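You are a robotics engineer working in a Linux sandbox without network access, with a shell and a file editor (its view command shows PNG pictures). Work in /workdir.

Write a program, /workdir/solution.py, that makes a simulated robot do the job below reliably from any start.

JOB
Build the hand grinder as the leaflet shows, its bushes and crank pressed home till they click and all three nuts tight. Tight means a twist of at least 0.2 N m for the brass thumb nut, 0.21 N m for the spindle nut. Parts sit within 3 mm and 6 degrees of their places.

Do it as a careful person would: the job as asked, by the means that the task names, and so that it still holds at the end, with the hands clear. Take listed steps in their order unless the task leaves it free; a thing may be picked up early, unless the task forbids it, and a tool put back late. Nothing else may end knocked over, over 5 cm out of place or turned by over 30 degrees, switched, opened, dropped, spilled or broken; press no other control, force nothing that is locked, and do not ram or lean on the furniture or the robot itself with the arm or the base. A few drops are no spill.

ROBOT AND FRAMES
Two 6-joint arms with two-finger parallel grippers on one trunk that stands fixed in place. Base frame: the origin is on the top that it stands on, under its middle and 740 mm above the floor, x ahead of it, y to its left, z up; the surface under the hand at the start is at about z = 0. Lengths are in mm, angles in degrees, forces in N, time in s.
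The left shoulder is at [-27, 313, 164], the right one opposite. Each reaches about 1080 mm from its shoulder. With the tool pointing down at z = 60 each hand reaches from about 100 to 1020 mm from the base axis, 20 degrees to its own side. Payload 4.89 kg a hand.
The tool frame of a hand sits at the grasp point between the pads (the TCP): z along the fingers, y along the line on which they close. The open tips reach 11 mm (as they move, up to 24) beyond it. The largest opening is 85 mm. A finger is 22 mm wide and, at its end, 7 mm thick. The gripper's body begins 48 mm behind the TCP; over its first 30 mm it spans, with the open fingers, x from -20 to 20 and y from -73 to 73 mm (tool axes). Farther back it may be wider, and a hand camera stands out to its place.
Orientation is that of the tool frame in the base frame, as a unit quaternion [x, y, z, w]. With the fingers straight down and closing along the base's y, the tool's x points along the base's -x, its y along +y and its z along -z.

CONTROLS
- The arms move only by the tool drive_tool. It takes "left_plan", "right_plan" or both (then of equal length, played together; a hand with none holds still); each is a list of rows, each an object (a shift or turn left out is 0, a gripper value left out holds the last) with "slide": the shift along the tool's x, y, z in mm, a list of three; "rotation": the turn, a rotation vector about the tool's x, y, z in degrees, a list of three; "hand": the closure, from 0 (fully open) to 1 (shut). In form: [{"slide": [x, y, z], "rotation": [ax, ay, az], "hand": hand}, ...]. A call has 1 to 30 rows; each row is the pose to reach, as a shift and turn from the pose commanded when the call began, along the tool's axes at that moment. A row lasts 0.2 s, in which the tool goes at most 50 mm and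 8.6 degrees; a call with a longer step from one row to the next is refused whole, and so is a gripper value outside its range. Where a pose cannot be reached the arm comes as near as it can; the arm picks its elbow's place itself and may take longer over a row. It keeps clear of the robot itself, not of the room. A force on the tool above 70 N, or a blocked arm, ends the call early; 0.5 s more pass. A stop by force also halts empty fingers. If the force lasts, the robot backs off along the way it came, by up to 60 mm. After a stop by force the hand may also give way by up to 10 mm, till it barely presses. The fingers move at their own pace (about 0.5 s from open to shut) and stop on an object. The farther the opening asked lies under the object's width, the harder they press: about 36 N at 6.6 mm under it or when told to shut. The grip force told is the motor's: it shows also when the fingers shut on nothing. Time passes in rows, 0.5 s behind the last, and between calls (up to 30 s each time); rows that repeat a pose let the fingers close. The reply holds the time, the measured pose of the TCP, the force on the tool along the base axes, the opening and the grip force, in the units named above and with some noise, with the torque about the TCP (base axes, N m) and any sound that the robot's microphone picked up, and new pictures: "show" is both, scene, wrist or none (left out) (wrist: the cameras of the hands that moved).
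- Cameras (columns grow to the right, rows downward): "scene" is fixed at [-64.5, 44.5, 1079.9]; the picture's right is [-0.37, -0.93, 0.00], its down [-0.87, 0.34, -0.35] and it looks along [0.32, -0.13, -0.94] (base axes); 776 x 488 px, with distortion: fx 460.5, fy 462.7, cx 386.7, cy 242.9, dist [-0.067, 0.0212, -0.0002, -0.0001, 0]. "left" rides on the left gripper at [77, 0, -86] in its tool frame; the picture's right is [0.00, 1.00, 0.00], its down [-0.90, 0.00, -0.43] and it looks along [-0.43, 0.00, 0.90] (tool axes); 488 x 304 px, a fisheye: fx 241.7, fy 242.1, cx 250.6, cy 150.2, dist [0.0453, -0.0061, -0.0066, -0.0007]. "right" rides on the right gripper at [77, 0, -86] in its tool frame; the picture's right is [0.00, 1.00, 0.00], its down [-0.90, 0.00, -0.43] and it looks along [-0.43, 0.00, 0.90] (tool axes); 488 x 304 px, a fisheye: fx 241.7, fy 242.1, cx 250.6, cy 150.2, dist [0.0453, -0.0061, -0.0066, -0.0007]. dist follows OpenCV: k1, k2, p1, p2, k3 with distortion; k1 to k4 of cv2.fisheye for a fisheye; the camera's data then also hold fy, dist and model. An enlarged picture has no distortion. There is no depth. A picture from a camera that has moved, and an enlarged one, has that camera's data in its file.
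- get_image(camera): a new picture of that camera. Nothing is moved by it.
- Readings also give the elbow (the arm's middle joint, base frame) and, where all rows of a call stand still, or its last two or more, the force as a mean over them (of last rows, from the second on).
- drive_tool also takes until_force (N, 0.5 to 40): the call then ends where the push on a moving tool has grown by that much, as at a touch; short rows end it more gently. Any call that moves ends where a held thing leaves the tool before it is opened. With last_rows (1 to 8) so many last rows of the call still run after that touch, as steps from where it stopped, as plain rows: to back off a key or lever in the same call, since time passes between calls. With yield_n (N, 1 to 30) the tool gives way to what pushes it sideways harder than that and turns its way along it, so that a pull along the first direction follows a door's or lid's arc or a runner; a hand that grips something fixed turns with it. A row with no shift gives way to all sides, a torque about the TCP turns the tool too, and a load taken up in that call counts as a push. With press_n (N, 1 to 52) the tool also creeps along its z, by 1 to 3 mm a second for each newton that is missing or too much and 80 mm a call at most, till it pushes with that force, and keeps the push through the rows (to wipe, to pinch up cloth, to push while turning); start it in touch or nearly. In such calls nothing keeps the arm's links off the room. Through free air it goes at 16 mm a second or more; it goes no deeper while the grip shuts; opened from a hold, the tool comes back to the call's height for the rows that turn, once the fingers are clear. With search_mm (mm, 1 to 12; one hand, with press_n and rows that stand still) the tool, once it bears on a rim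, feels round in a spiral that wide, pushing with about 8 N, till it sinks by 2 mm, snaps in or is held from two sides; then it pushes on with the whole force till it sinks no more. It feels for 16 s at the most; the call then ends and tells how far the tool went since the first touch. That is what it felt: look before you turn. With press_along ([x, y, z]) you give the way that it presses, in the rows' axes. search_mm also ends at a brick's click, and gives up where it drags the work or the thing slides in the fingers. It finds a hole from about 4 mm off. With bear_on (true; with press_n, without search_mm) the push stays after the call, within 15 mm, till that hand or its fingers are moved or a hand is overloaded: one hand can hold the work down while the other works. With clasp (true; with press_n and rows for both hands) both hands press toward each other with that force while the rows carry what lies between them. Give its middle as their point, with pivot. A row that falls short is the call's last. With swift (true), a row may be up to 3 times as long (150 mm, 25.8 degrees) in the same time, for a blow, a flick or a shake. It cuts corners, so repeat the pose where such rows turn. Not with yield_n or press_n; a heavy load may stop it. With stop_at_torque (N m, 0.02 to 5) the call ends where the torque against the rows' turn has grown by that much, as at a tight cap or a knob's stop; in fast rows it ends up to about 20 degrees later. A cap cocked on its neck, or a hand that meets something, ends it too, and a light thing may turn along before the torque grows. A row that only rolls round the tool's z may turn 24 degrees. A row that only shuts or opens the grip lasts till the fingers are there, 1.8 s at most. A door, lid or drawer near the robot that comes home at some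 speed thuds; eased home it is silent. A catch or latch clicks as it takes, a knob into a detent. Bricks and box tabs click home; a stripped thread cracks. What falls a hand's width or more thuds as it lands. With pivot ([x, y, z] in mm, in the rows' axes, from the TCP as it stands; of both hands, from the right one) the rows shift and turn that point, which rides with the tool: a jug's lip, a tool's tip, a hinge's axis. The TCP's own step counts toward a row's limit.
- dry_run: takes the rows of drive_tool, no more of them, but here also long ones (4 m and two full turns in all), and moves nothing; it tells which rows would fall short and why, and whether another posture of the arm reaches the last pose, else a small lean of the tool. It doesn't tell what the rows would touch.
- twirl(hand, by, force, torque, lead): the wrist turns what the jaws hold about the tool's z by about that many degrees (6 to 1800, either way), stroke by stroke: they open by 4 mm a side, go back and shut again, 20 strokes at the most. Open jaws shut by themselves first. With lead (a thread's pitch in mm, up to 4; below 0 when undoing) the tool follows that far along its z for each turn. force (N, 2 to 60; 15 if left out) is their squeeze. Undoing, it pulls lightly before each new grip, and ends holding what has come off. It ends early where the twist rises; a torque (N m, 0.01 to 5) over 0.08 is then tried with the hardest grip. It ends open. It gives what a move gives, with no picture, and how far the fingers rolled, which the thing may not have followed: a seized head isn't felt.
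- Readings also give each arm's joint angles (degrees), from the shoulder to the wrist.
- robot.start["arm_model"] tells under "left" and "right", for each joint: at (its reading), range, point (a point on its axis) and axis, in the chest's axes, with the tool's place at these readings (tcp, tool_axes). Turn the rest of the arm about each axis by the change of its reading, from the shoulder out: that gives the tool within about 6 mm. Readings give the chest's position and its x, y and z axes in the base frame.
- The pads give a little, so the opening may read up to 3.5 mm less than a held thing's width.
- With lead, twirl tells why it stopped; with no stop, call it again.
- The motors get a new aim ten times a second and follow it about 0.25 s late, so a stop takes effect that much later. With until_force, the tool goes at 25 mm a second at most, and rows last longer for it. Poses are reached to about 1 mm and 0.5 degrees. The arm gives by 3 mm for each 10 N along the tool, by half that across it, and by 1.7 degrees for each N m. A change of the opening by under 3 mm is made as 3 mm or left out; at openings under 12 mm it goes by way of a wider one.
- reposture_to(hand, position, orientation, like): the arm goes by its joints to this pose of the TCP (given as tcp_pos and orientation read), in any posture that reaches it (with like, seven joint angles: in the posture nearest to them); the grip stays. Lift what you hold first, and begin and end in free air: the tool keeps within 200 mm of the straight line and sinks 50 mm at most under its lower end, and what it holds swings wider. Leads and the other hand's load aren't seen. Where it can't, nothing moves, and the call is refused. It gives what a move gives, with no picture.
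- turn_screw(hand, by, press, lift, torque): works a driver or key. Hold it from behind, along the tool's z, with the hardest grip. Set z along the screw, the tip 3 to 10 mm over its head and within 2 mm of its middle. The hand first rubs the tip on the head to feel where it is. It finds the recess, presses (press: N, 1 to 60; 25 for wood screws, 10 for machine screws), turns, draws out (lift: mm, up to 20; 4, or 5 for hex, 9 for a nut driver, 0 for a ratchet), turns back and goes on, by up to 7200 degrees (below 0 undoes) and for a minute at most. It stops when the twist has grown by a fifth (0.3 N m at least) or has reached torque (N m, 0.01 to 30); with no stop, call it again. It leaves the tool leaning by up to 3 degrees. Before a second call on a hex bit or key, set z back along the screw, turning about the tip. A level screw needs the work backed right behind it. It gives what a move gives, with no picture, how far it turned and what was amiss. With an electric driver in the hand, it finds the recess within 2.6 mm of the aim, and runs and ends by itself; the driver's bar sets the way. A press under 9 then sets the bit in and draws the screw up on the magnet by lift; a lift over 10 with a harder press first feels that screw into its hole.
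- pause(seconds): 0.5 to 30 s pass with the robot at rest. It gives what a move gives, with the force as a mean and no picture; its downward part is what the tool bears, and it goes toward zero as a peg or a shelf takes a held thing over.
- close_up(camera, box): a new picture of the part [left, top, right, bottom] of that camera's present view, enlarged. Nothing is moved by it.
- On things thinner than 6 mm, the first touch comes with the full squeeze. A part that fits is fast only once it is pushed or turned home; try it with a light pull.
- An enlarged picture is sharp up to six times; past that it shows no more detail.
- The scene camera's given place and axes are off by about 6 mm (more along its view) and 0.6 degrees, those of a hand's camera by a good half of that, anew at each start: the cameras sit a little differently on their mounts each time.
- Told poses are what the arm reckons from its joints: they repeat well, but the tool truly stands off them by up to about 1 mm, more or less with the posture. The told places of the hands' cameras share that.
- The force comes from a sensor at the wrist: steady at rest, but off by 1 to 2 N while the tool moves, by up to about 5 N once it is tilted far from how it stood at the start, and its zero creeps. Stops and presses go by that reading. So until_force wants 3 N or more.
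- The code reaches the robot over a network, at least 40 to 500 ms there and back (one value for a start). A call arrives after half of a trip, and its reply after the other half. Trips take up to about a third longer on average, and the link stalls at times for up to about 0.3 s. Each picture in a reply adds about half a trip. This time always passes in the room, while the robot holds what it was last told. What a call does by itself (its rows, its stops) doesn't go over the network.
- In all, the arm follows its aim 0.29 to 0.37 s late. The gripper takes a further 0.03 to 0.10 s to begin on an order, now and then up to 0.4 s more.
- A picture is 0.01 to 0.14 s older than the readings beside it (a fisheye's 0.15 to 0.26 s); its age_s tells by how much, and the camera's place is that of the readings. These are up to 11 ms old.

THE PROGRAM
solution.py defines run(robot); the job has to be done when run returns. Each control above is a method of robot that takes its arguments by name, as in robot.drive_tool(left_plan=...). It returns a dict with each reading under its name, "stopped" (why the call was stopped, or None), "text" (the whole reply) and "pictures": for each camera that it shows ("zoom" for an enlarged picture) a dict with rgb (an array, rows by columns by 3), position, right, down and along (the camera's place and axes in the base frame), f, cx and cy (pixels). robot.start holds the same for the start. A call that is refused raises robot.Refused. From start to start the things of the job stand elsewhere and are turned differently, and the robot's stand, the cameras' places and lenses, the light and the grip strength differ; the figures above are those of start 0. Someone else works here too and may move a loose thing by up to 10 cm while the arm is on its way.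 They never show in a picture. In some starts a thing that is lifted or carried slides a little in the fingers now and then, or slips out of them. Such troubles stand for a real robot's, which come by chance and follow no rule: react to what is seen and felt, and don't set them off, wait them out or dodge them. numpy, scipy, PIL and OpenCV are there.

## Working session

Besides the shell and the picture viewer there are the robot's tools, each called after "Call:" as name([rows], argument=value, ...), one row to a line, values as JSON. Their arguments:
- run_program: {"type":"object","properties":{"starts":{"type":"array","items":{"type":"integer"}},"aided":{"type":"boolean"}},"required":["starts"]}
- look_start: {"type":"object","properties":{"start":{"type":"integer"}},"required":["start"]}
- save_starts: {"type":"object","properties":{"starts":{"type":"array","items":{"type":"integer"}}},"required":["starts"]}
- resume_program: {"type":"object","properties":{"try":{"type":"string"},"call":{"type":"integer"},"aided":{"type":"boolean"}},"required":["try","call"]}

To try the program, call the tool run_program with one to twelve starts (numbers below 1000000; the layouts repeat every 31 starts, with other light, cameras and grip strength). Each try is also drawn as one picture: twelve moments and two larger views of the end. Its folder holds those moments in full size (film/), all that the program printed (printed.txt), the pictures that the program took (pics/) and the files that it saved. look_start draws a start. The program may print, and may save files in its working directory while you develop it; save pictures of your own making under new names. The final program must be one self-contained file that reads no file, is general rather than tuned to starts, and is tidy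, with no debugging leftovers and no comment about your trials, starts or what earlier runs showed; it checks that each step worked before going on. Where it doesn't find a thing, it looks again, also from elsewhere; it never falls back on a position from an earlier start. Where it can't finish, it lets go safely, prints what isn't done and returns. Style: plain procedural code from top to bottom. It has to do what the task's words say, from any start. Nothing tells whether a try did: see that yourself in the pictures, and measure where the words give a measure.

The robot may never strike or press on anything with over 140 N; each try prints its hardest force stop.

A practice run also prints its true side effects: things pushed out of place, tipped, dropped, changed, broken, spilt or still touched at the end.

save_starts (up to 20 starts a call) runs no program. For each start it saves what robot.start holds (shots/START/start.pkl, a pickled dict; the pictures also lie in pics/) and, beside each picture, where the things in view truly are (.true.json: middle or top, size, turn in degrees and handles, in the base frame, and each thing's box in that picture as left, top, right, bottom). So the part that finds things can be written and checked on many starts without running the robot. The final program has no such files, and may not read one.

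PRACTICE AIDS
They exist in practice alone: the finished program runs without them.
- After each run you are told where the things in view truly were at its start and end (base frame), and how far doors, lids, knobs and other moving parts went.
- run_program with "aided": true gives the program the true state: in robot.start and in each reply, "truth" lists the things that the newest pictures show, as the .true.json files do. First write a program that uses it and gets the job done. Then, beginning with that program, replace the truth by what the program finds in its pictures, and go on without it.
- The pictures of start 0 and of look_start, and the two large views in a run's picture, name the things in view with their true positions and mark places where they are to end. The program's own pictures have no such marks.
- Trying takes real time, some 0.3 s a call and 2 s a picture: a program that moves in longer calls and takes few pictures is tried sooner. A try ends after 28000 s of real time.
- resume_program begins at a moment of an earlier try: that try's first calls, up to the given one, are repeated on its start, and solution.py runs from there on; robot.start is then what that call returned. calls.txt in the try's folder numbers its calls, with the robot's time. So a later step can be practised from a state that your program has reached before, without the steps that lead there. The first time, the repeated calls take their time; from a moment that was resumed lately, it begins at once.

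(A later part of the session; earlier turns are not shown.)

```bash
cd /workdir; cat src/52_find.py src/54_room.py
```

```text
# ------------------------------------------------------------------ telling things by colour and outline
# Hues are log ratios of red to green and of green to blue, taken against those of the bench.

HUES = {"wood": (0, 0), "brown": (0.17, 0.03), "grey": (-0.13, -0.21), "green": (-0.55, 0.02), "orange": (0.27, 0.33),
        "yellow": (0.03, 0.55), "pink": (0.2, -0.24), "red": (0.7, -0.1), "blue": (-0.5, -0.6)}
LABELS = ["hidden", "shade", *HUES, "dark", "pale"]
PASSES_FOR = {
    "grey": {"grey": 1, "dark": 1, "pale": 1, "shade": 0}, "dark": {"dark": 1, "grey": 0.7, "shade": 0.2},
    "pale": {"pale": 1, "grey": 0.9}, "green": {"green": 1, "dark": 0}, "orange": {"orange": 1, "brown": 0.1, "red": 0.3, "yellow": 0.1},
    "yellow": {"yellow": 1, "orange": 0.2, "wood": -0.6}, "pink": {"pink": 1, "red": 0.3, "pale": 0.3, "brown": 0},
    "red": {"red": 1, "orange": 0.3, "pink": 0.3, "brown": 0}, "wood": {"wood": 0.4, "brown": 0.5, "orange": 0.4},
}
WORTH = {colour: np.float32([{"hidden": 0, "wood": -1, "brown": -1, **passes}.get(label, -0.4) for label in LABELS])
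         for colour, passes in PASSES_FOR.items()}
MAIN_COLOUR = {"bed": "green", "bridge": "green", "stone": "pink", "crank": "red", "drive gear": "yellow",
               "thumb nut": "yellow", "bush": "orange"}
# The ways a part can rest: its tilt, and its turn about its own axis before that.
RESTS = {
    "bed": [(0, 0)], "bush": [(0, 0), (76, 0), (180, 0)], "pinion": [(0, 0), (98, 0)],
    "double gear": [(0, 0), (32, 0), (90, 0), (125, 0)], "drive gear": [(0, 0), (47, 0), (90, 0), (120, 0)],
    "pillar": [(0, 0), (90, 0)], "bridge": [(0, 0), (90, 90)], "flange": [(0, 0), (90, 0)],
    "thumb nut": [(0, 0), (90, 0), (180, 0)], "stone": [(0, 0), (90, 0)], "spindle nut": [(0, 0), (90, 0), (180, 0)],
    "tool rest": [(0, 0), (80, 0), (84, 90), (180, 0)],
    "crank": [(0, 0), (23, 0), (90, 87), (90, -87), (141, 180)],
}
ROUND = ("bush", "pinion", "double gear", "drive gear", "pillar", "flange", "thumb nut", "stone", "spindle nut")
RACK_TOP = 22.0


@lru_cache(maxsize=None)
def corners(half_x, half_y, corner, low, high):
    angles = (np.arange(16) + 0.5) * np.pi / 8
    out = np.c_[np.cos(angles), np.sin(angles)]
    ring = np.sign(out) * (half_x - corner, half_y - corner) + 1.01 * corner * out
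    return np.vstack([at_height(ring, low), at_height(ring, high)])


def patches(view, shape, pose):
    """The colour and the outline in the picture of each prism of a shape, the farthest first."""
    local = inverse(view["pose"]) @ pose
    height = inverse(local)[2, 3]
    found = []
    for prism in sorted(solids(shape), key=lambda prism: -abs(prism["low"] + prism["high"] - 2 * height)):
        points = apply(local, corners(*prism["half"], prism["corner"], prism["low"], prism["high"]) + (*prism["at"], 0))
        if points[:, 2].max() > 5:
            pixels = points[:, :2] / np.maximum(points[:, 2:], 5) * view["f"] + view["centre"]
            found.append((prism["colour"], cv2.convexHull(pixels.astype(np.float32))[:, 0]))
    return found


def fill(image, polygon, value, rim=0):
    polygon = np.rint(polygon * 8).astype(np.int32)
    cv2.fillConvexPoly(image, polygon, value, cv2.LINE_8, 3)
    if rim:
        cv2.polylines(image, [polygon], True, value, 2 * rim, cv2.LINE_8, 3)
    return image


def own_body(view):
    """Where the robot itself is in a view."""
    mask = np.zeros(view["rgb"].shape[:2], np.uint8)
    for shape, pose in view["blockers"]:
        for _, polygon in patches(view, shape, pose):
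            fill(mask, polygon, 1, int(view["f"] / 40))
    for *middle, radius in view["balls"]:
        if apply(inverse(view["pose"]), middle)[2] > radius + 15:
            rim = middle + (radius + 15) * BALL
            fill(mask, cv2.convexHull(project(view, rim).astype(np.float32))[:, 0], 1)
    return mask > 0


BALL = np.array([(x, y, z) for x in (-1, 0, 1) for y in (-1, 0, 1) for z in (-1, 0, 1) if x or y or z], float)
BALL /= np.linalg.norm(BALL, axis=1)[:, None]


def read_colours(view):
    """Gives each pixel of a view a label, and tells how much redder than the bench it is."""
    light = np.log(view["smooth"] + 6)
    tone = np.dstack([-np.diff(light, axis=2), light.mean(2)])
    robot, small = own_body(view), tone[2::4, 2::4]
    rows, columns = np.mgrid[2:tone.shape[0]:4, 2:tone.shape[1]:4]
    ahead = on_level(view, np.c_[columns.ravel(), rows.ravel()], 0)[:, 0].reshape(rows.shape)
    bench = (ahead > -60) & (ahead < 680) & (small[..., 2] > 3.8) & ~robot[2::4, 2::4]
    woods = ARMS[view["hand"]]["woods"]
    woods += [np.median(small[bench], axis=0)] if bench.sum() > 500 else []
    wood = usual = np.float32(np.median(woods or [(0.16, 0.25, 4.9)], axis=0))
    for blur in (0, 0, 0, 18, 14):
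        like = bench[..., None] * np.exp(-((small - wood)[..., :2] ** 2).sum(2, keepdims=True) / 0.07 ** 2)
        wood = whole = ((small * like).sum((0, 1)) + 20 * usual) / (like.sum() + 20)
        if blur:
            wood = ((cv2.GaussianBlur(small * like, (0, 0), blur) + 0.02 * whole)
                    / (cv2.GaussianBlur(like, (0, 0), blur)[..., None] + 0.02))
    view["redness"] = (tone - whole) @ np.float32([1, 0.4, 0])
    tone -= cv2.resize(wood, tone.shape[1::-1])
    hues = np.float32(list(HUES.values()))
    label = (2 + (tone[..., :2] @ hues.T - (hues ** 2).sum(1) / 2).argmax(2)).astype(np.uint8)
    grey, plain, light = label == LABELS.index("grey"), label <= LABELS.index("brown"), tone[..., 2]
    label[plain & (light < -0.7)] = LABELS.index("shade")
    label[grey & (light < -0.45) | plain & (light < -1.1)] = LABELS.index("dark")
    label[grey & (light > 0.15) | plain & (light > 0.45)] = LABELS.index("pale")
    label[(tone[..., 0] < -0.11) & (tone[..., 1] > 0) & (light > 0.08) & plain] = LABELS.index("yellow")
    view["label"] = label * ~robot
    return view


def explain(views, things):
    """Strikes from the views' labels what these things account for."""
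    for view in views:
        for thing in things:
            far = size(bulk(thing)[0] - view["pose"][:3, 3])
            for colour, polygon in patches(view, thing["shape"], thing["pose"]):
                if (polygon.max(0) > 0).all() and (polygon.min(0) < view["left"].shape[::-1]).all():
                    mask = fill(np.zeros_like(view["left"]), polygon, 1, int(view["slack"] * view["f"] / far) + 2) > 0
                    if colour in WORTH:
                        mask &= WORTH[colour][view["left"]] >= 0
                    view["left"][mask] = 0


def unexplained(views, things):
    """Starts each view's labels afresh, without those of these things."""
    for view in views:
        view["left"] = view["label"].copy()
    explain(views, things)


def likeness(view, shape, pose, shifts, cell):
    """For each shift of a shape, the area that the view bears out less what it denies; and the shape's area there."""
    middle = apply(pose, [*shape[0]["at"], shape[0]["high"]])
    depth = apply(inverse(view["pose"]), middle)[2]
    pixels = project(view, middle + np.vstack([np.zeros(3), np.eye(3)]))
    if depth < 40 or np.abs(pixels[0] - np.array(view["left"].shape[::-1]) / 2).max() > 0.6 * max(view["left"].shape):
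        return np.zeros(len(shifts)), 1.0
    parts = patches(view, shape, pose)
    spread = np.vstack([polygon for _, polygon in parts])
    cell *= max(1, np.ptp(spread, axis=0).max() * depth / view["f"] / 110)
    scale = depth / view["f"] / cell
    moves = shifts @ (pixels[1:] - pixels[0]) * scale
    slack = round(view["slack"] / cell)
    margin, low = int(np.abs(moves).max()) + slack + 2, np.floor(spread.min(0) * scale) - 4
    extent = (np.ceil(spread.max(0) * scale) + 5 - low).astype(int)
    colours = list(dict.fromkeys(colour for colour, _ in parts))
    drawn = np.zeros(extent[::-1], np.uint8)
    for colour, polygon in parts:
        middle = polygon.mean(0)
        inward = 0.5 / np.maximum(np.hypot(*(polygon - middle).T)[:, None], 1e-6)
        fill(drawn, polygon * scale - (polygon - middle) * inward - low, 1 + colours.index(colour))
    rim = (cv2.dilate(drawn, np.ones((7, 7))) > 0) & (cv2.dilate(drawn, np.ones((3, 3))) == 0)
    label = cv2.warpAffine(view["left"], np.c_[np.eye(2) * scale, margin - low], tuple(extent + 2 * margin),
                           flags=cv2.INTER_NEAREST)
    worth = [WORTH[colour] for colour in colours]
    layers = zip(worth + [-np.float32(np.max(worth, axis=0) > 0.6)], [drawn == 1 + k for k in range(len(worth))] + [rim])
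    scores = sum(cv2.matchTemplate(values[label], np.float32(mask), cv2.TM_CCORR) for values, mask in layers)
    scores = 0.85 * cv2.dilate(scores, np.ones((2 * slack + 1,) * 2)) + 0.15 * scores
    return sample(scores, (moves + margin)[None])[0] * cell ** 2, np.count_nonzero(drawn) * cell ** 2


@lru_cache(maxsize=None)
def shift_grid(reach, heights, step):
    steps = np.arange(-int(reach / step), int(reach / step) + 1) * step
    return np.array([(x, y, z) for z in heights for x in steps for y in steps if np.hypot(x, y) <= reach])


def compare(views, name, pose, reach, heights=(0,), cell=1.2):
    """A guess at a part, shifted to where it agrees best with the views, and how sure the best two views make it."""
    shifts = shift_grid(round(reach), heights, cell)
    scores, areas = zip(*[likeness(view, SHAPES[name], pose, shifts, cell) for view in views])
    best = sum(scores).argmax()
    shares = sorted(score[best] / area for score, area in zip(scores, areas) if score.any())
    return {"name": name, "pose": frame(shifts[best]) @ pose, "score": sum(scores)[best],
            "sure": np.mean(shares[-2:] or 0) + min(shares + [0]) / 2}


def turned_to_fit(views, guess, axes, angles, heights=(0,)):
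    """Turns a guess about its middle for as long as it gets better."""
    guess = compare(views, guess["name"], guess["pose"], 4, heights)
    for angle in angles:
        middle = apply(guess["pose"], part_skin(guess["name"]).mean(0))
        for axis in axes:
            turns = [frame(middle, side * angle * np.array(axis)) @ frame(-middle) for side in (-1, 1)]
            guess = max([guess] + [compare(views, guess["name"], turn @ guess["pose"], 4, heights) for turn in turns],
                        key=lambda guess: guess["score"])
    return guess


def resting(name, tilt, spin):
    """The pose of a part that rests on the bench in this way, with its middle over the origin."""
    pose = frame(turn=(0, tilt, 0)) @ frame(turn=(0, 0, spin))
    points = apply(pose, part_skin(name))
    return frame(-np.r_[points[:, :2].mean(0), points[:, 2].min()]) @ pose


@lru_cache(maxsize=None)
def resting_poses(name):
    """All the poses in which a part may rest over the origin, and the height of its middle in each."""
    poses = []
    for tilt, spin in RESTS[name]:
        for yaw in range(0, 360, 360 if name in ROUND and tilt % 180 == 0 else 20):
            poses.append(frame(turn=(0, 0, yaw)) @ resting(name, tilt, spin))
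    return [(pose, apply(pose, part_skin(name))[:, 2].mean()) for pose in poses]


@lru_cache(maxsize=None)
def blob_areas(name):
    """The least and the greatest area that a part's blob may have."""
    areas = [cv2.contourArea(cv2.convexHull(np.float32(part_skin(name)[:, axes]))) for axes in ([0, 1], [0, 2], [1, 2])]
    return 0.3 * min(areas), 1.7 * max(areas)


def blobs(views, colour):
    """The patches of a colour in the views, as area, view and middle, the largest first."""
    found = []
    for view in views:
        mask = cv2.morphologyEx(np.uint8(WORTH[colour][view["left"]] > 0.6), cv2.MORPH_CLOSE, np.ones((5, 5)))
        _, _, stats, middles = cv2.connectedComponentsWithStats(mask)
        pixel = apply(inverse(view["pose"]), on_level(view, middles, 20))[:, 2] / view["f"]
        found += [(area, view, middle) for area, middle in list(zip(stats[:, 4] * pixel ** 2, middles))[1:] if area > 100]
    return sorted(found, key=lambda blob: -blob[0])


def levels(spot):
    """The heights at which a part may rest at a spot."""
    tops = [max(prism["high"] for prism in thing["shape"]) for thing in named("rack") + named("bed")
            if flat_distance(thing["shape"][0], apply(inverse(thing["pose"]), spot)[:2]) < 20]
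    return tuple(range(0, int(min(max(tops + [0]), 30)) + 1, 2))


def underside(name, pose):
    return apply(pose, part_skin(name))[:, 2].min()


def grounded(name, pose):
    return raised(pose, -underside(name, pose))


def merit(guess):
    """A guess's score, with a preference for upright parts."""
    return guess["score"] - 0.08 * abs(guess["score"]) * (guess["pose"][2, 2] < 0.99)


def recognise(views, area, view, middle, names):
    """The part, and its pose, that best accounts for a blob."""
    heights = levels(on_level(view, middle, 20)[0])
    guesses = [compare([view], name, frame(on_level(view, middle, height + heights[-1] / 2)[0] * (1, 1, 0)) @ pose,
                       area ** 0.5 / 4 + 3 + heights[-1] / 4 + 35 * (name == "bed"), heights[::5], 2.4)
               for name in names for pose, height in resting_poses(name)]
    guesses.sort(key=lambda guess: -guess["score"])
    if guesses[0]["sure"] < 0.25:
        return guesses[0]
    upright = [[guess for guess in guesses if guess["name"] == name and guess["pose"][2, 2] > 0.99][:2] for name in names]
    guesses = [compare(views, guess["name"], grounded(guess["name"], guess["pose"]), 14 + heights[-1] / 2, heights, 1.8)
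               for guess in sum(upright, guesses[:8])]
    guesses.sort(key=merit, reverse=True)
    return max((turned_to_fit(views, guess, [UP], (10, 5, 2)) for guess in guesses[:3 if guesses[0]["sure"] > 0.2 else 1]),
               key=merit)


def find_parts(views, names, within):
    """The parts of these names that the views' labels still show, at places for which within is true."""
    found = []
    for colour in dict.fromkeys([*MAIN_COLOUR.values(), "grey"]):
        kinds = [name for name in names if MAIN_COLOUR.get(name, "grey") == colour]
        for area, view, middle in blobs(views, colour) if kinds else ():
            fitting = [name for name in kinds if blob_areas(name)[0] < area < blob_areas(name)[1]]
            around = cv2.getRectSubPix(WORTH[colour][view["left"]], (9 + int(area ** 0.5 / 2),) * 2, tuple(middle))
            if fitting and (around > 0.6).sum() > 12 and within(on_level(view, middle, 20)[0]):
                guess = recognise(views, area, view, middle, fitting)
                thing = {**new_thing(guess["name"], guess["pose"]), "sure": guess["sure"]}
                if guess["sure"] > 0.4 and within(bulk(thing)[0]):
                    found.append(thing)
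                    explain(views, [thing])
    return found


# ------------------------------------------------------------------ the bench and what else stands on it

CELL = 4.0
BENCH = np.stack(np.meshgrid(np.arange(-120, 840, CELL), np.arange(-1400, 1400, CELL), [0], indexing="ij"), -1)[:, :, 0]
LEAF = [bar(143, 214, -30, 3, "paper")]
RACK = [bar(124, 35, 0, RACK_TOP, "wood"), bar(105, 5, RACK_TOP, 36, "wood")]


def seen_at(view, image, points):
    """What an image of a view holds at a grid of points; 0 outside it."""
    local = apply(inverse(view["pose"]), points)
    pixels = np.float32(local[..., :2] / np.maximum(local[..., 2:], 0.1) * view["f"] + view["centre"])
    return cv2.remap(image, pixels[..., 0], pixels[..., 1], cv2.INTER_NEAREST)


def votes(views, points):
    """For each of a grid of points, how many views see wood there and how many something else."""
    labels = np.array([seen_at(view, view["left"], points) for view in views])
    other = (labels > LABELS.index("brown")).sum(0)
    return (labels > 0).sum(0) - other, other


def best_rectangle(evidence, half, yaws):
    """The place on the bench where a rectangle stands out most from its surroundings, and by how much."""
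    steps = np.arange(-65, 66) * CELL
    grid, best = np.stack(np.meshgrid(steps, steps, [0], indexing="ij"), -1)[:, :, 0], (-np.inf, None)
    for yaw in yaws:
        outside = flat_distance(bar(*half, 0, 0, "wood"), apply(frame(turn=(0, 0, -yaw)), grid)[..., :2])
        inside, rim = (outside < 0) & (outside > -40), (outside > 2) & (outside < 20)
        scores = cv2.filter2D(np.float32(evidence), -1, inside / inside.sum() - rim / rim.sum(),
                              borderType=cv2.BORDER_CONSTANT)
        if scores.max() > best[0]:
            best = scores.max(), frame(BENCH.reshape(-1, 3)[scores.argmax()], (0, 0, yaw))
    return best


def find_wall(views):
    """How far ahead the bench ends at the wall: the sharpest change of colour that runs all along it."""
    strip = BENCH[BENCH[:, 0, 0] > 640]
    change, count = 0, 50
    for view in views:
        light = np.log(seen_at(view, view["smooth"], strip) + 20)
        seen = seen_at(view, view["label"], strip) > 0
        seen = seen[2:] & seen[:-2]
        change += (np.minimum(np.linalg.norm(light[2:] - light[:-2], axis=2), 0.4) * seen).sum(1)
        count += seen.sum(1)
    peaks, sizes = find_peaks(change / count, prominence=0.01)
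    return strip[1 + peaks[sizes["prominences"].argmax()], 0, 0] if len(peaks) else 690.0


def find_leaflet(views, middle):
    """The two leaves of the leaflet, or else a block over all the bench where it may stand."""
    wood, other = votes(views, BENCH)
    behind = (np.abs(BENCH[..., 1] - middle) < 550) & (BENCH[..., 0] > 400)
    covered = np.where(other > 2 * wood, 1, -np.sign(wood)) * behind
    score, pose = best_rectangle(covered, (97, 210), np.arange(-30, 30.1, 1.5))
    if score < 0.6:
        return [new_thing("unknown", frame((680, middle, 0)), [bar(100, 400, 0, 275, "paper")])]
    return [new_thing("leaflet", pose @ frame((48 * side, 0, 132), (0, 70 * side, 0)), LEAF) for side in (-1, 1)]


def find_racks(views, middle):
    top = BENCH + (0, 0, RACK_TOP)
    plain = [np.isin(seen_at(view, view["label"], top), (1, 2, 3)) for view in views]
    redness = sum(seen_at(view, view["redness"], top) * seen for view, seen in zip(views, plain)) / (sum(plain) + 0.5)
    redness = np.clip(redness, -0.05, 0.12) * (np.abs(BENCH[..., 1] - middle) < 720) * (np.abs(BENCH[..., 0] - 350) < 310)
    racks = []
    for _ in range(2):
        yaw = heading(best_rectangle(redness, (120, 33), range(0, 180, 6))[1][:2, 0])
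        score, pose = best_rectangle(redness, (120, 33), yaw + np.arange(-4, 4.1))
        racks += [new_thing("rack", pose, RACK)] * bool(score > 0.025)
        redness[flat_distance(RACK[0], apply(inverse(pose), BENCH)[..., :2]) < 15] = 0
    return racks


def find_clutter(views, within):
    """Boxes round whatever the views show on the bench that isn't accounted for."""
    grid = BENCH[::2, ::2]
    heights, filled = np.zeros(grid.shape[:2]), within(grid)
    for z in range(4, 280, 12):
        wood, other = votes(views, grid + (0, 0, z))
        filled = filled & (other > 3 * wood) & (other > (z > 100))
        filled = cv2.morphologyEx(np.uint8(filled), cv2.MORPH_OPEN, np.ones((2, 2) if z > 4 else (3, 3))) > 0
        heights[filled] = z + 10
    count, labels = cv2.connectedComponents(np.uint8(heights > 0))
    boxes = []
    for patch in (labels == k for k in range(1, count)):
        middle, sides, yaw = cv2.minAreaRect(np.float32(grid[patch][:, :2] - CELL))
        box = bar(*np.divide(sides, 2) + 2 * CELL, 0, np.percentile(heights[patch], 85), "paper", corner=min(sides) / 4)
        boxes.append(new_thing("clutter", frame((*middle, 0), (0, 0, yaw)), [box]))
    return boxes
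```

```bash
cd /workdir; cat src/56_watch.py src/60_grasp.py
```

```text
# ------------------------------------------------------------------ keeping track of the bench

SPREAD = 680.0  # the parts of the job lie no farther than this to either side of the bed


def forget(thing):
    THINGS[:] = [other for other in THINGS if other is not thing]


def known(*but):
    """The things whose looks are known, without these."""
    return [thing for thing in standing(*but) if thing["name"] in (*SHAPES, "leaflet")]


def is_calibrated(hand):
    return ARMS[hand]["slack"] < 2


def open_bench(points, spread=SPREAD):
    """Which points lie over the open bench, within this spread of the bed."""
    flat = np.reshape(points, (-1, 3)) * (1, 1, 0)
    free = (flat[:, 0] > -40) & (distance(MAST["shape"], flat + 10 * UP) > 15)
    for hand in SIDE:
        free &= np.linalg.norm(flat - foot(hand), axis=1) > 75
    for wall in named("wall"):
        free &= flat[:, 0] < wall["pose"][0, 3] - 12
    for bed in named("bed"):
        free &= np.abs(flat[:, 1] - bed["pose"][1, 3]) < spread
    for leaf in named("leaflet"):
        for z in range(0, 270, 30):
            free &= distance(leaf["shape"], apply(inverse(leaf["pose"]), flat + z * UP)) > 8
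    return free.reshape(np.shape(points)[:-1])


def bench_points(middle, radius, step):
    points = shift_grid(radius, (10,), step) + (*middle[:2], 0)
    return points[open_bench(points)]


def would_see(hand, tool, other, points, far):
    """Which points a hand's camera would see from a pose."""
    camera, balls = tool @ CAMERA_MOUNT, body(hand, tool, other)
    x, y, z = apply(inverse(camera), points).T
    seen = (np.abs(x) < 0.7 * z) & (y > -0.7 * z) & (y < 0.08 * z) & (x ** 2 + y ** 2 + z ** 2 < (1.35 * far) ** 2)
    rays, middles = points[seen] - camera[:3, 3], balls[:, :3] - camera[:3, 3]
    lengths = np.linalg.norm(rays, axis=1)
    ahead = middles @ rays.T / lengths
    aside = (middles ** 2).sum(1)[:, None] - ahead ** 2 + (ahead - np.clip(ahead, 0, lengths)) ** 2
    seen[seen] = (aside > (balls[:, 3:] + 15) ** 2).all(0)
    return seen


def shows(view, points, far=np.inf):
    """Which points a view shows from no more than about this far."""
    near = np.linalg.norm(points - view["pose"][:3, 3], axis=1) < 1.4 * far
    return near & (seen_at(view, view["label"], points[None])[0] > 0)


def watch(robot, points, far, views=(), least=1, fixed=None):
    """More views, till each point is shown from two sides or no view adds so many points at least.

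    With fixed, only that hand looks, and its arm doesn't swing.
    """
    views, tries = list(views), np.full(len(points), 3)
    near, hands = cdist(points, points) < far / 3, [fixed] if fixed else list(SIDE)
    swing = posture(hands[0], ARMS[hands[0]]["aim"])[0]
    while True:
        shown = [(view["pose"][:3, 3], shows(view, points, far)) for view in views]
        owed = sum((seen for _, seen in shown), np.zeros(len(points))) < 2
        wanted = owed & (tries > 0)
        counts = wanted * near[:, wanted].sum(1)
        if not (counts >= least).any():
            return views
        away = cdist(points, [ARMS[hand]["aim"][:3, 3] for hand in hands]).min(1)
        group = near[(counts * (counts >= least) / (away + far)).argmax()] & wanted
        spot, tries = points[group].mean(0), tries - group
        for hand in sorted(hands, key=lambda hand: size(spot - foot(hand)) + 300 * (not is_calibrated(hand))):
            other = ARMS[OTHER[hand]]["aim"] if fixed else parking(OTHER[hand], [spot])[0]
            options = []
            for more, yaw, slant in product((1, 1.2), range(0, 360, 30), (-30, -15, 15, 30, 45)):
                tool = viewpoint(spot, far * more, yaw, slant, 14)
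                if fixed:
                    tool = tool_of(hand, np.r_[swing, posture(hand, tool)[1:]])
                gained = owed & would_see(hand, tool, other, points, far)
                for eye, seen in shown:
                    gained &= ~seen | (size(eye - (tool @ CAMERA_MOUNT)[:3, 3]) > 0.55 * far * more)
                if gained[group].mean() > 0.5:
                    options.append((gained.sum() / (effort(hand, tool) + 30 * more), tool))
            options.sort(key=lambda option: -option[0])
            if options and not fixed:
                make_way(robot, hand, [spot])
            if go_to_one(robot, hand, [tool for _, tool in options]):
                middle = points.mean(0)
                radius = np.linalg.norm(points - middle, axis=1).max() + 30
                views.append(read_colours(look(robot, hand, middle if radius < 0.6 * far else None, radius)))
                break
        else:
            tries[group] = 0


def take_stock(views, middle, radius, wanted=()):
    """Brings the list of things up to what the views show round a spot; gives the parts that are new.

    What is doubtful is first taken for one of the wanted parts.
    """
    def within(points):
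        return np.linalg.norm((points - middle)[..., :2], axis=-1) < radius

    unexplained(views, [])
    for thing in standing():
        centre = bulk(thing)[0]
        if thing["name"] in SEATS and within(centre) and any(shows(view, centre[None]) for view in views):
            if compare(views, thing["name"], thing["pose"], 4)["sure"] < 0.3 or wanted and thing["sure"] < 0.6:
                forget(thing)
    unexplained(views, known())
    parts = [part for names in (wanted, list(dict(TO_DO)))
             for part in find_parts(views, names, lambda at: within(at) and open_bench(at))]
    for box in named("clutter"):
        wood, other = votes(views, (box["pose"][:3, 3] + 5 * UP)[None, None])
        if wood > 1 + other or any(size((bulk(box)[0] - bulk(part)[0])[:2]) < 20 for part in parts):
            forget(box)
    explain(views, named("clutter"))
    THINGS.extend(parts + find_clutter(views, lambda at: within(at) & open_bench(at, 1200)))
    return parts


def restock(robot, middle, radius, wanted=()):
    """Looks at the bench round a spot again; gives the parts that are new."""
    far = min(220 + radius / 2, 380)
    views = watch(robot, bench_points(middle, radius, far / 10), far, least=2)
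    return take_stock(views, middle, radius + 20, wanted) if views else []


def find_bed(views):
    """The bed as the views show it, or None."""
    unexplained(views, named("leaflet"))
    beds = [thing for thing in find_parts(views, ["bed", "bridge"], lambda at: 0 < at[0] < 650) if thing["name"] == "bed"]
    return max(beds, key=lambda bed: bed["sure"], default=None)


def wall_at(x):
    return new_thing("wall", frame((x, 0, 0)), [bar(100, 2000, 0, 1500, "paper", 58)])


def near_a_foot(spot):
    return open_bench(spot) and min(size((spot - foot(hand))[:2]) for hand in SIDE) < 350


def look_at_feet(robot):
    """Finds what stands near the feet of the arms before these swing; gives the views."""
    THINGS.extend([new_thing("unknown", frame(), [bar(300, 2000, 0, 275, "paper", 630)]), wall_at(690)])
    views = [read_colours(look(robot, hand)) for hand in SIDE]
    for hand in SIDE:
        views = watch(robot, bench_points(foot(hand), 240, 40), 460, views, 3, fixed=hand)
    unexplained(views, [])
    for thing, hand in product(find_parts(views, ["bed", "bridge"], near_a_foot), SIDE):
        views = watch(robot, bench_points(bulk(thing)[0], 140, 40), 460, views, 3, fixed=hand)
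    unexplained(views, [])
    THINGS.extend(find_parts(views, list(SHAPES), near_a_foot))
    return views


def survey(robot, views=()):
    """Looks the whole bench over, calibrates the cameras on the bed and finds anew all that stands there."""
    for thing in standing(*named("unknown"), *named("wall"), *named("leaflet")):
        thing["name"] = "glimpse"
    for radius in (600, 1100):
        views = watch(robot, bench_points((250, 0), radius, 50), 460, views, 8)
        bed = find_bed(views)
        if bed and bed["sure"] > 0.6:
            break
    if not bed:
        raise Trouble("the bed isn't found")
    THINGS.append(bed)
    middle = bed["pose"][:3, 3]
    views = watch(robot, bench_points(middle, 900, 50), 460, views, 4)
    unexplained(views, [])
    beyond = [bar(half, 1000, 0, high, "paper", 1060 - half, middle[1] + side * (SPREAD + 1020))
              for half, high in ((300, 275), (450, 90)) for side in (-1, 1)]
    THINGS[:] = [bed, new_thing("unknown", frame(), beyond), wall_at(find_wall(views)),
                 *find_leaflet(views, middle[1]), *named("glimpse")]
    for hand in sorted(SIDE, key=lambda hand: size(middle - foot(hand))):
        if size(middle - foot(hand)) < 850 and not is_calibrated(hand):
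            make_way(robot, hand, [middle])
            calibrate(robot, hand, bed)
    for view in views:
        view.update(pose=view["tool"] @ ARMS[view["hand"]]["mount"], slack=ARMS[view["hand"]]["slack"] + 0.5)
    THINGS[:] = standing(*named("glimpse")) + find_racks(views, middle[1])
    take_stock(views, middle, 1300)


def confirm(views, part):
    """Finds how a part lies in close views, by outline and then by edges; tells whether they bear it out."""
    name, middle, best = part["name"], apply(part["pose"], part_skin(part["name"]).mean(0)), (-np.inf,)
    heights, guesses = levels(middle), {}
    unexplained(views, known(part))
    for pose, _ in resting_poses(name):
        guess = compare(views, name, frame(middle * (1, 1, 0)) @ pose, 20, heights, 1.8)
        rest = tuple(np.round(pose[2, :3], 2))
        guesses[rest] = max(guesses.get(rest, guess), guess, key=merit)
    upright = grounded(name, guesses[0, 0, 1]["pose"])
    guesses = [*sorted(guesses.values(), key=merit, reverse=True)[:2], compare(views, name, part["pose"], 6),
               *(compare(views, name, raised(upright, z), 14) for z in (0, RACK_TOP) if z in heights)]
    for guess, leaning in product(guesses, (False, True)):
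        level = abs(guess["pose"][2, 2]) > 0.999
        if level and leaning:
            continue
        if not (level and name in ROUND):
            guess = turned_to_fit(views, guess, np.eye(3) if leaning else [UP], (10, 5, 2))
        low = underside(name, guess["pose"])
        firm = [z for z in (0, RACK_TOP) if not leaning and abs(low - z) < (2.5 if level else 6)]
        part["pose"] = raised(guess["pose"], firm[0] - low if firm else 0)
        give = (4, 4, 0.1, 0.01, 0.01) if firm and level else (4, 4, 4, 4, 4) if leaning else (4, 4, 4, 1, 1)
        if not level:
            shafts, wheels = ([p for p in part["shape"] if bool(p["teeth"]) == toothed] for toothed in (False, True))
            for reach in (4, 2):
                others = neighbours(part) + [(wheels, part["pose"])]
                part["pose"] = fit(views, shafts, part["pose"], np.array([*give, 4]), others=others, reach=reach)
        agreed = measure(views, part, 2 * level, (*give, 0.01 if level and name in ROUND else 4))
        sure = compare(views, name, part["pose"], 2)["sure"]
        best = max(best, (agreed + sure / 2, agreed, sure, part["pose"]), key=lambda fitted: fitted[0])
        if agreed > 0.75 and sure > 0.6:
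            break
    _, agreed, part["sure"], part["pose"] = best
    return agreed > 0.45 and part["sure"] > 0.35 or agreed > 0.66


def inspect(robot, part):
    """Looks closely at what is taken for a part; gives the part that really is there, or None."""
    middle, radius = bulk(part)
    views = watch(robot, apply(part["pose"], part_skin(part["name"])[::17]), 160 + radius, least=3)
    if not views:
        part["name"] = "clutter"
        return None
    if confirm(views, part):
        return part
    forget(part)
    found = None
    for other in take_stock(views, middle, radius + 15):
        if confirm(views, other):
            found = other if other["name"] == part["name"] else found
        else:
            other["name"] = "clutter"
    if not any(size((bulk(thing)[0] - middle)[:2]) < 25 for thing in THINGS):
        restock(robot, middle, 130)
    return found


def fetch(robot, name):
    """A loose part of this name, closely measured: one that is surely seen, and the nearest to the bed."""
    middle = named("bed")[0]["pose"][:3, 3]
    for last in (False, False, True):
        for _ in range(5):
            parts = sorted(named(name), key=lambda part: size(bulk(part)[0] - middle) + 3000 * max(0.7 - part["sure"], 0))
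            part = parts and inspect(robot, parts[0])
            if part:
                return part
        if not last:
            restock(robot, middle, 900, [name])
    raise Trouble(f"no {name} is found")


# ------------------------------------------------------------------ planning grips
# A hold is a stretch of a part that the pads may close on, at a place along the part's x. Its floor is
# how low the fingers may come, and its turns are those that the hand may have about it.

ANY = tuple(range(0, 360, 15))


def hold(floor, low, high, width, cost=0.0, x=0.0, turns=(0,)):
    return {"floor": floor, "low": low, "high": high, "width": width, "cost": cost, "x": x, "turns": turns}


HOLDS = {
    "bush": [hold(14.8, 14.4, 22, 22.6), hold(1.2, 0, 7, 15.2, 30)],
    "pinion": [hold(63, 62, 110, 8), hold(31, 29.5, 49.6, 20, 5)],
    "double gear": [hold(50, 49.6, 66.5, 14), hold(29, 28, 42, 30, 40)],
    "drive gear": [hold(51, 49.6, 77, 14)],
    "pillar": [hold(30, 0, 56, 18), hold(18, 0, 56, 18, 5)],
    "bridge": [hold(1.2, 0, 9.8, 32, turns=(0, 180))],
    "flange": [hold(1.2, 0.5, 7.5, 34)],
    "thumb nut": [hold(4, 3.4, 14, 26.6)],
    "stone": [hold(4, 0.5, 15.6, 56)],
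    "tool rest": [hold(72, 75.2, 83.8, 40, turns=(90, 270)), hold(72, 75.2, 83.8, 24, 10, turns=(0, 180)),
                  hold(50, 0, 75, 9, 20, turns=(0, 180)), hold(50, 0, 75, 14, 20, turns=(90, 270))],
    "crank": [hold(6, 0, 20.8, 22, turns=(0, 180)), hold(34, 32, 50, 18, 20, 40, ANY)],
    "spindle nut": [hold(3.5, 3.4, 15, 30.6)],
}
REVERSIBLE = ("pillar", "flange", "stone", "bridge")
PITCHES = (0, 12, 25, 38, 50, 62, 76, 90, 104, 118, 130, 142, 155, 168, 180)


def top_of(name):
    return max(prism["high"] for prism in SHAPES[name])


def upside_down(name):
    return frame((0, 0, top_of(name)), (180, 0, 0))


def grip_pose(floor, width, pitch, beyond=11.0):
    """The tool's pose on an upright axis, with the finger tips down to the floor and so far beyond the axis."""
    side = np.sign(pitch) * (11 * np.cos(np.radians(pitch)) - beyond)
    return (pointing_down((side, 0, floor + 11 * abs(np.sin(np.radians(pitch)))), 0, pitch)
            @ frame((0, 0, -tip_reach(width))))


def backed(tool, far):
    return tool @ frame((0, 0, -far))


@lru_cache(maxsize=None)
def grips(name, pitch):
    """The ways to hold a part with the tool at this angle to its axis: cost, pose, width and way of approach."""
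    found, alone = [], [new_thing(name, np.eye(4))]
    for grip, beyond in product(HOLDS[name], (11,) if pitch % 180 == 0 else (17, 14, 11, 7.5, 5)):
        width, pose = grip["width"], grip_pose(grip["floor"], grip["width"], pitch, beyond)
        if abs(pitch) > 90:
            floor = top_of(name) - grip["high"] + 1.2
            pose = upside_down(name) @ grip_pose(floor, width, np.sign(pitch) * 180 - pitch, beyond)
        axis = np.arange(grip["low"], grip["high"], 0.5)[:, None] * UP
        on_pad = [apply(inverse(pose), axis + (error, 0, 0)) - (0, 0, tip_reach(width) - 18.5) for error in (-1.5, 1.5)]
        touch = min(np.all(np.abs(points) < (10.5, 1, 18), axis=1).sum() / 2 for points in on_pad)
        for turn in grip["turns"] if touch >= 3 else ():
            tool, back = frame((grip["x"], 0, 0), (0, 0, turn)) @ pose, 0
            room = room_at(hand_points(tool, width + 2), 0, alone)
            while 0.4 < room < 20:
                back += 8
                room = room_at(hand_points(backed(tool, back), width + 12), 0, alone)
            found += [(grip["cost"] + 80 / touch, tool, width, back)] * bool(room >= 20)
    return sorted(found, key=lambda grip: grip[0])


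def stance_cost(hand, tool, gap, things, other=None):
    """How bad a pose is for the hand; infinite where it has no room."""
    points = hand_points(tool, gap)
    room = room_at(points, 0, things) if points[:, 2].min() > 0.5 else 0
    free = arm_room(hand, tool, other) if room > 0.3 else -1
    return np.inf if free < 0 else 150 / (room + 2) + 150 / (free + 8) + abs(posture(hand, tool)[5]) / 40


def ranked(hand, tools, gap, things, back, rise, other=None):
    """Costs and numbers of the poses that the hand can come to along its z and from above, the best first."""
    for cost, k in sorted((stance_cost(hand, tool, gap, things, other), k) for k, tool in enumerate(tools)):
        ways = [backed(tools[k], back / 2), backed(tools[k], back), raised(tools[k], rise / 2), raised(tools[k], rise)]
        if cost < np.inf and all(stance_cost(hand, tool, gap, things, other) < np.inf for tool in ways):
            yield cost, k


def tilt_of(pose):
    return float(np.degrees(np.arccos(np.clip(pose[2, 2], -1, 1))))


def plan_move(part, seats, rise, spoilt, fall=0.0):
    """The best hand and grip, of those not spoilt, to bring a part to one of the seats, or None.

    The part comes to the seat from rise above it, and may be let go with fall still to go.
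    """
    name, things, best = part["name"], standing(part), {"cost": np.inf}
    spots = [part["pose"][:3, 3], seats[0][:3, 3]]
    others = {hand: parking(OTHER[hand], spots)[0] for hand in SIDE}
    poses = [part["pose"]]
    if name in REVERSIBLE:
        poses = [pose for pose in (part["pose"], part["pose"] @ upside_down(name)) if pose[2, 2] > -0.2]
    options = []
    for pose, hand, pitch in product(poses, SIDE, sorted({*PITCHES, *np.negative(PITCHES[1:-1])})):
        leans = np.abs(abs(pitch) - np.array([tilt_of(pose), tilt_of(seats[0])]))
        cost = (leans / 2 + leans ** 2 / 100).sum() + size(spots[0] - foot(hand)) / 60
        cost += 40 * (not is_calibrated(hand)) + 20 * sum(hand == used for used, _ in spoilt)
        if leans.max() < 91 and max(size(spot - foot(hand)) for spot in spots) < 1100:
            options.append((cost, pose, hand, pitch))
    for bound, pose, hand, pitch in sorted(options, key=lambda option: option[0]):
        for cost, grip, width, back in grips(name, pitch):
            if bound + cost + 12 > best["cost"]:
                break
            turns = heading(pose[2, :2]) + np.array(ANY) if name in ROUND else (0,)
            tools = [tool for tool in (pose @ frame(turn=(0, 0, turn)) @ grip for turn in turns)
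                     if abs(tool[2, 1]) < 0.2 and tool[2, 2] < 0.1
                     and not any(hand == used and max(apart(tool, tried)) < 20 for used, tried in spoilt)]
            for taking, k in islice(ranked(hand, tools, width + 12, things, back, 50, others[hand]), 1):
                ends = [raised(seat, fall) @ grip for seat in seats]
                cost += bound + taking + next(ranked(hand, ends, width + 7, things, back, rise, others[hand]), [np.inf])[0]
                if cost < best["cost"]:
                    held = inverse(pose) @ tools[k]
                    best = {"cost": cost, "hand": hand, "pose": pose, "grip": held, "width": width, "back": back,
                            "seats": [seat @ grip @ inverse(held) for seat in seats]}
    return best if best["cost"] < np.inf else None


def free_places(part, rest):
    """Poses for a part that rests this way, on free spots of the bench near the bed and between the arms."""
    middle, things = named("bed")[0]["pose"][:3, 3], standing(part)
    radius = np.hypot(*apply(rest, part_skin(part["name"]))[:, :2].T).max()
    spots = [spot * (1, 1, 0) for spot in bench_points(middle, 420, 30)
             if spot[0] > 120 and min(size(spot - foot(hand)) for hand in SIDE) > 270]

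    def cost(spot):
        room = room_at(spot[None] + np.array([[5], [60]]) * UP, radius + 15, things)
        return np.inf if room < 0 else size(spot - middle) / 2 + max(size(spot - foot(hand)) for hand in SIDE) / 3 - 4 * room

    chosen = []
    for value, spot in sorted(((cost(spot), spot) for spot in spots), key=lambda pair: pair[0]):
        if value < np.inf and len(chosen) < 4 and all(size(spot - other) > 100 for other in chosen):
            chosen.append(spot)
    return [frame(spot, (0, 0, yaw)) @ rest for spot in chosen for yaw in range(0, 360, 30)]


def plan_relay(part, spoilt):
    """A plan that brings a part to a better place on the bench, and as near to upright as can be."""
    name = part["name"]
    for tilt, spin in RESTS[name]:
        places = tilt < tilt_of(part["pose"]) + 15 and free_places(part, resting(name, tilt, spin))
        plan = places and plan_move(part, places, 30, spoilt, 7 * (0 < tilt < 180))
        if plan:
            return plan
    return None
```

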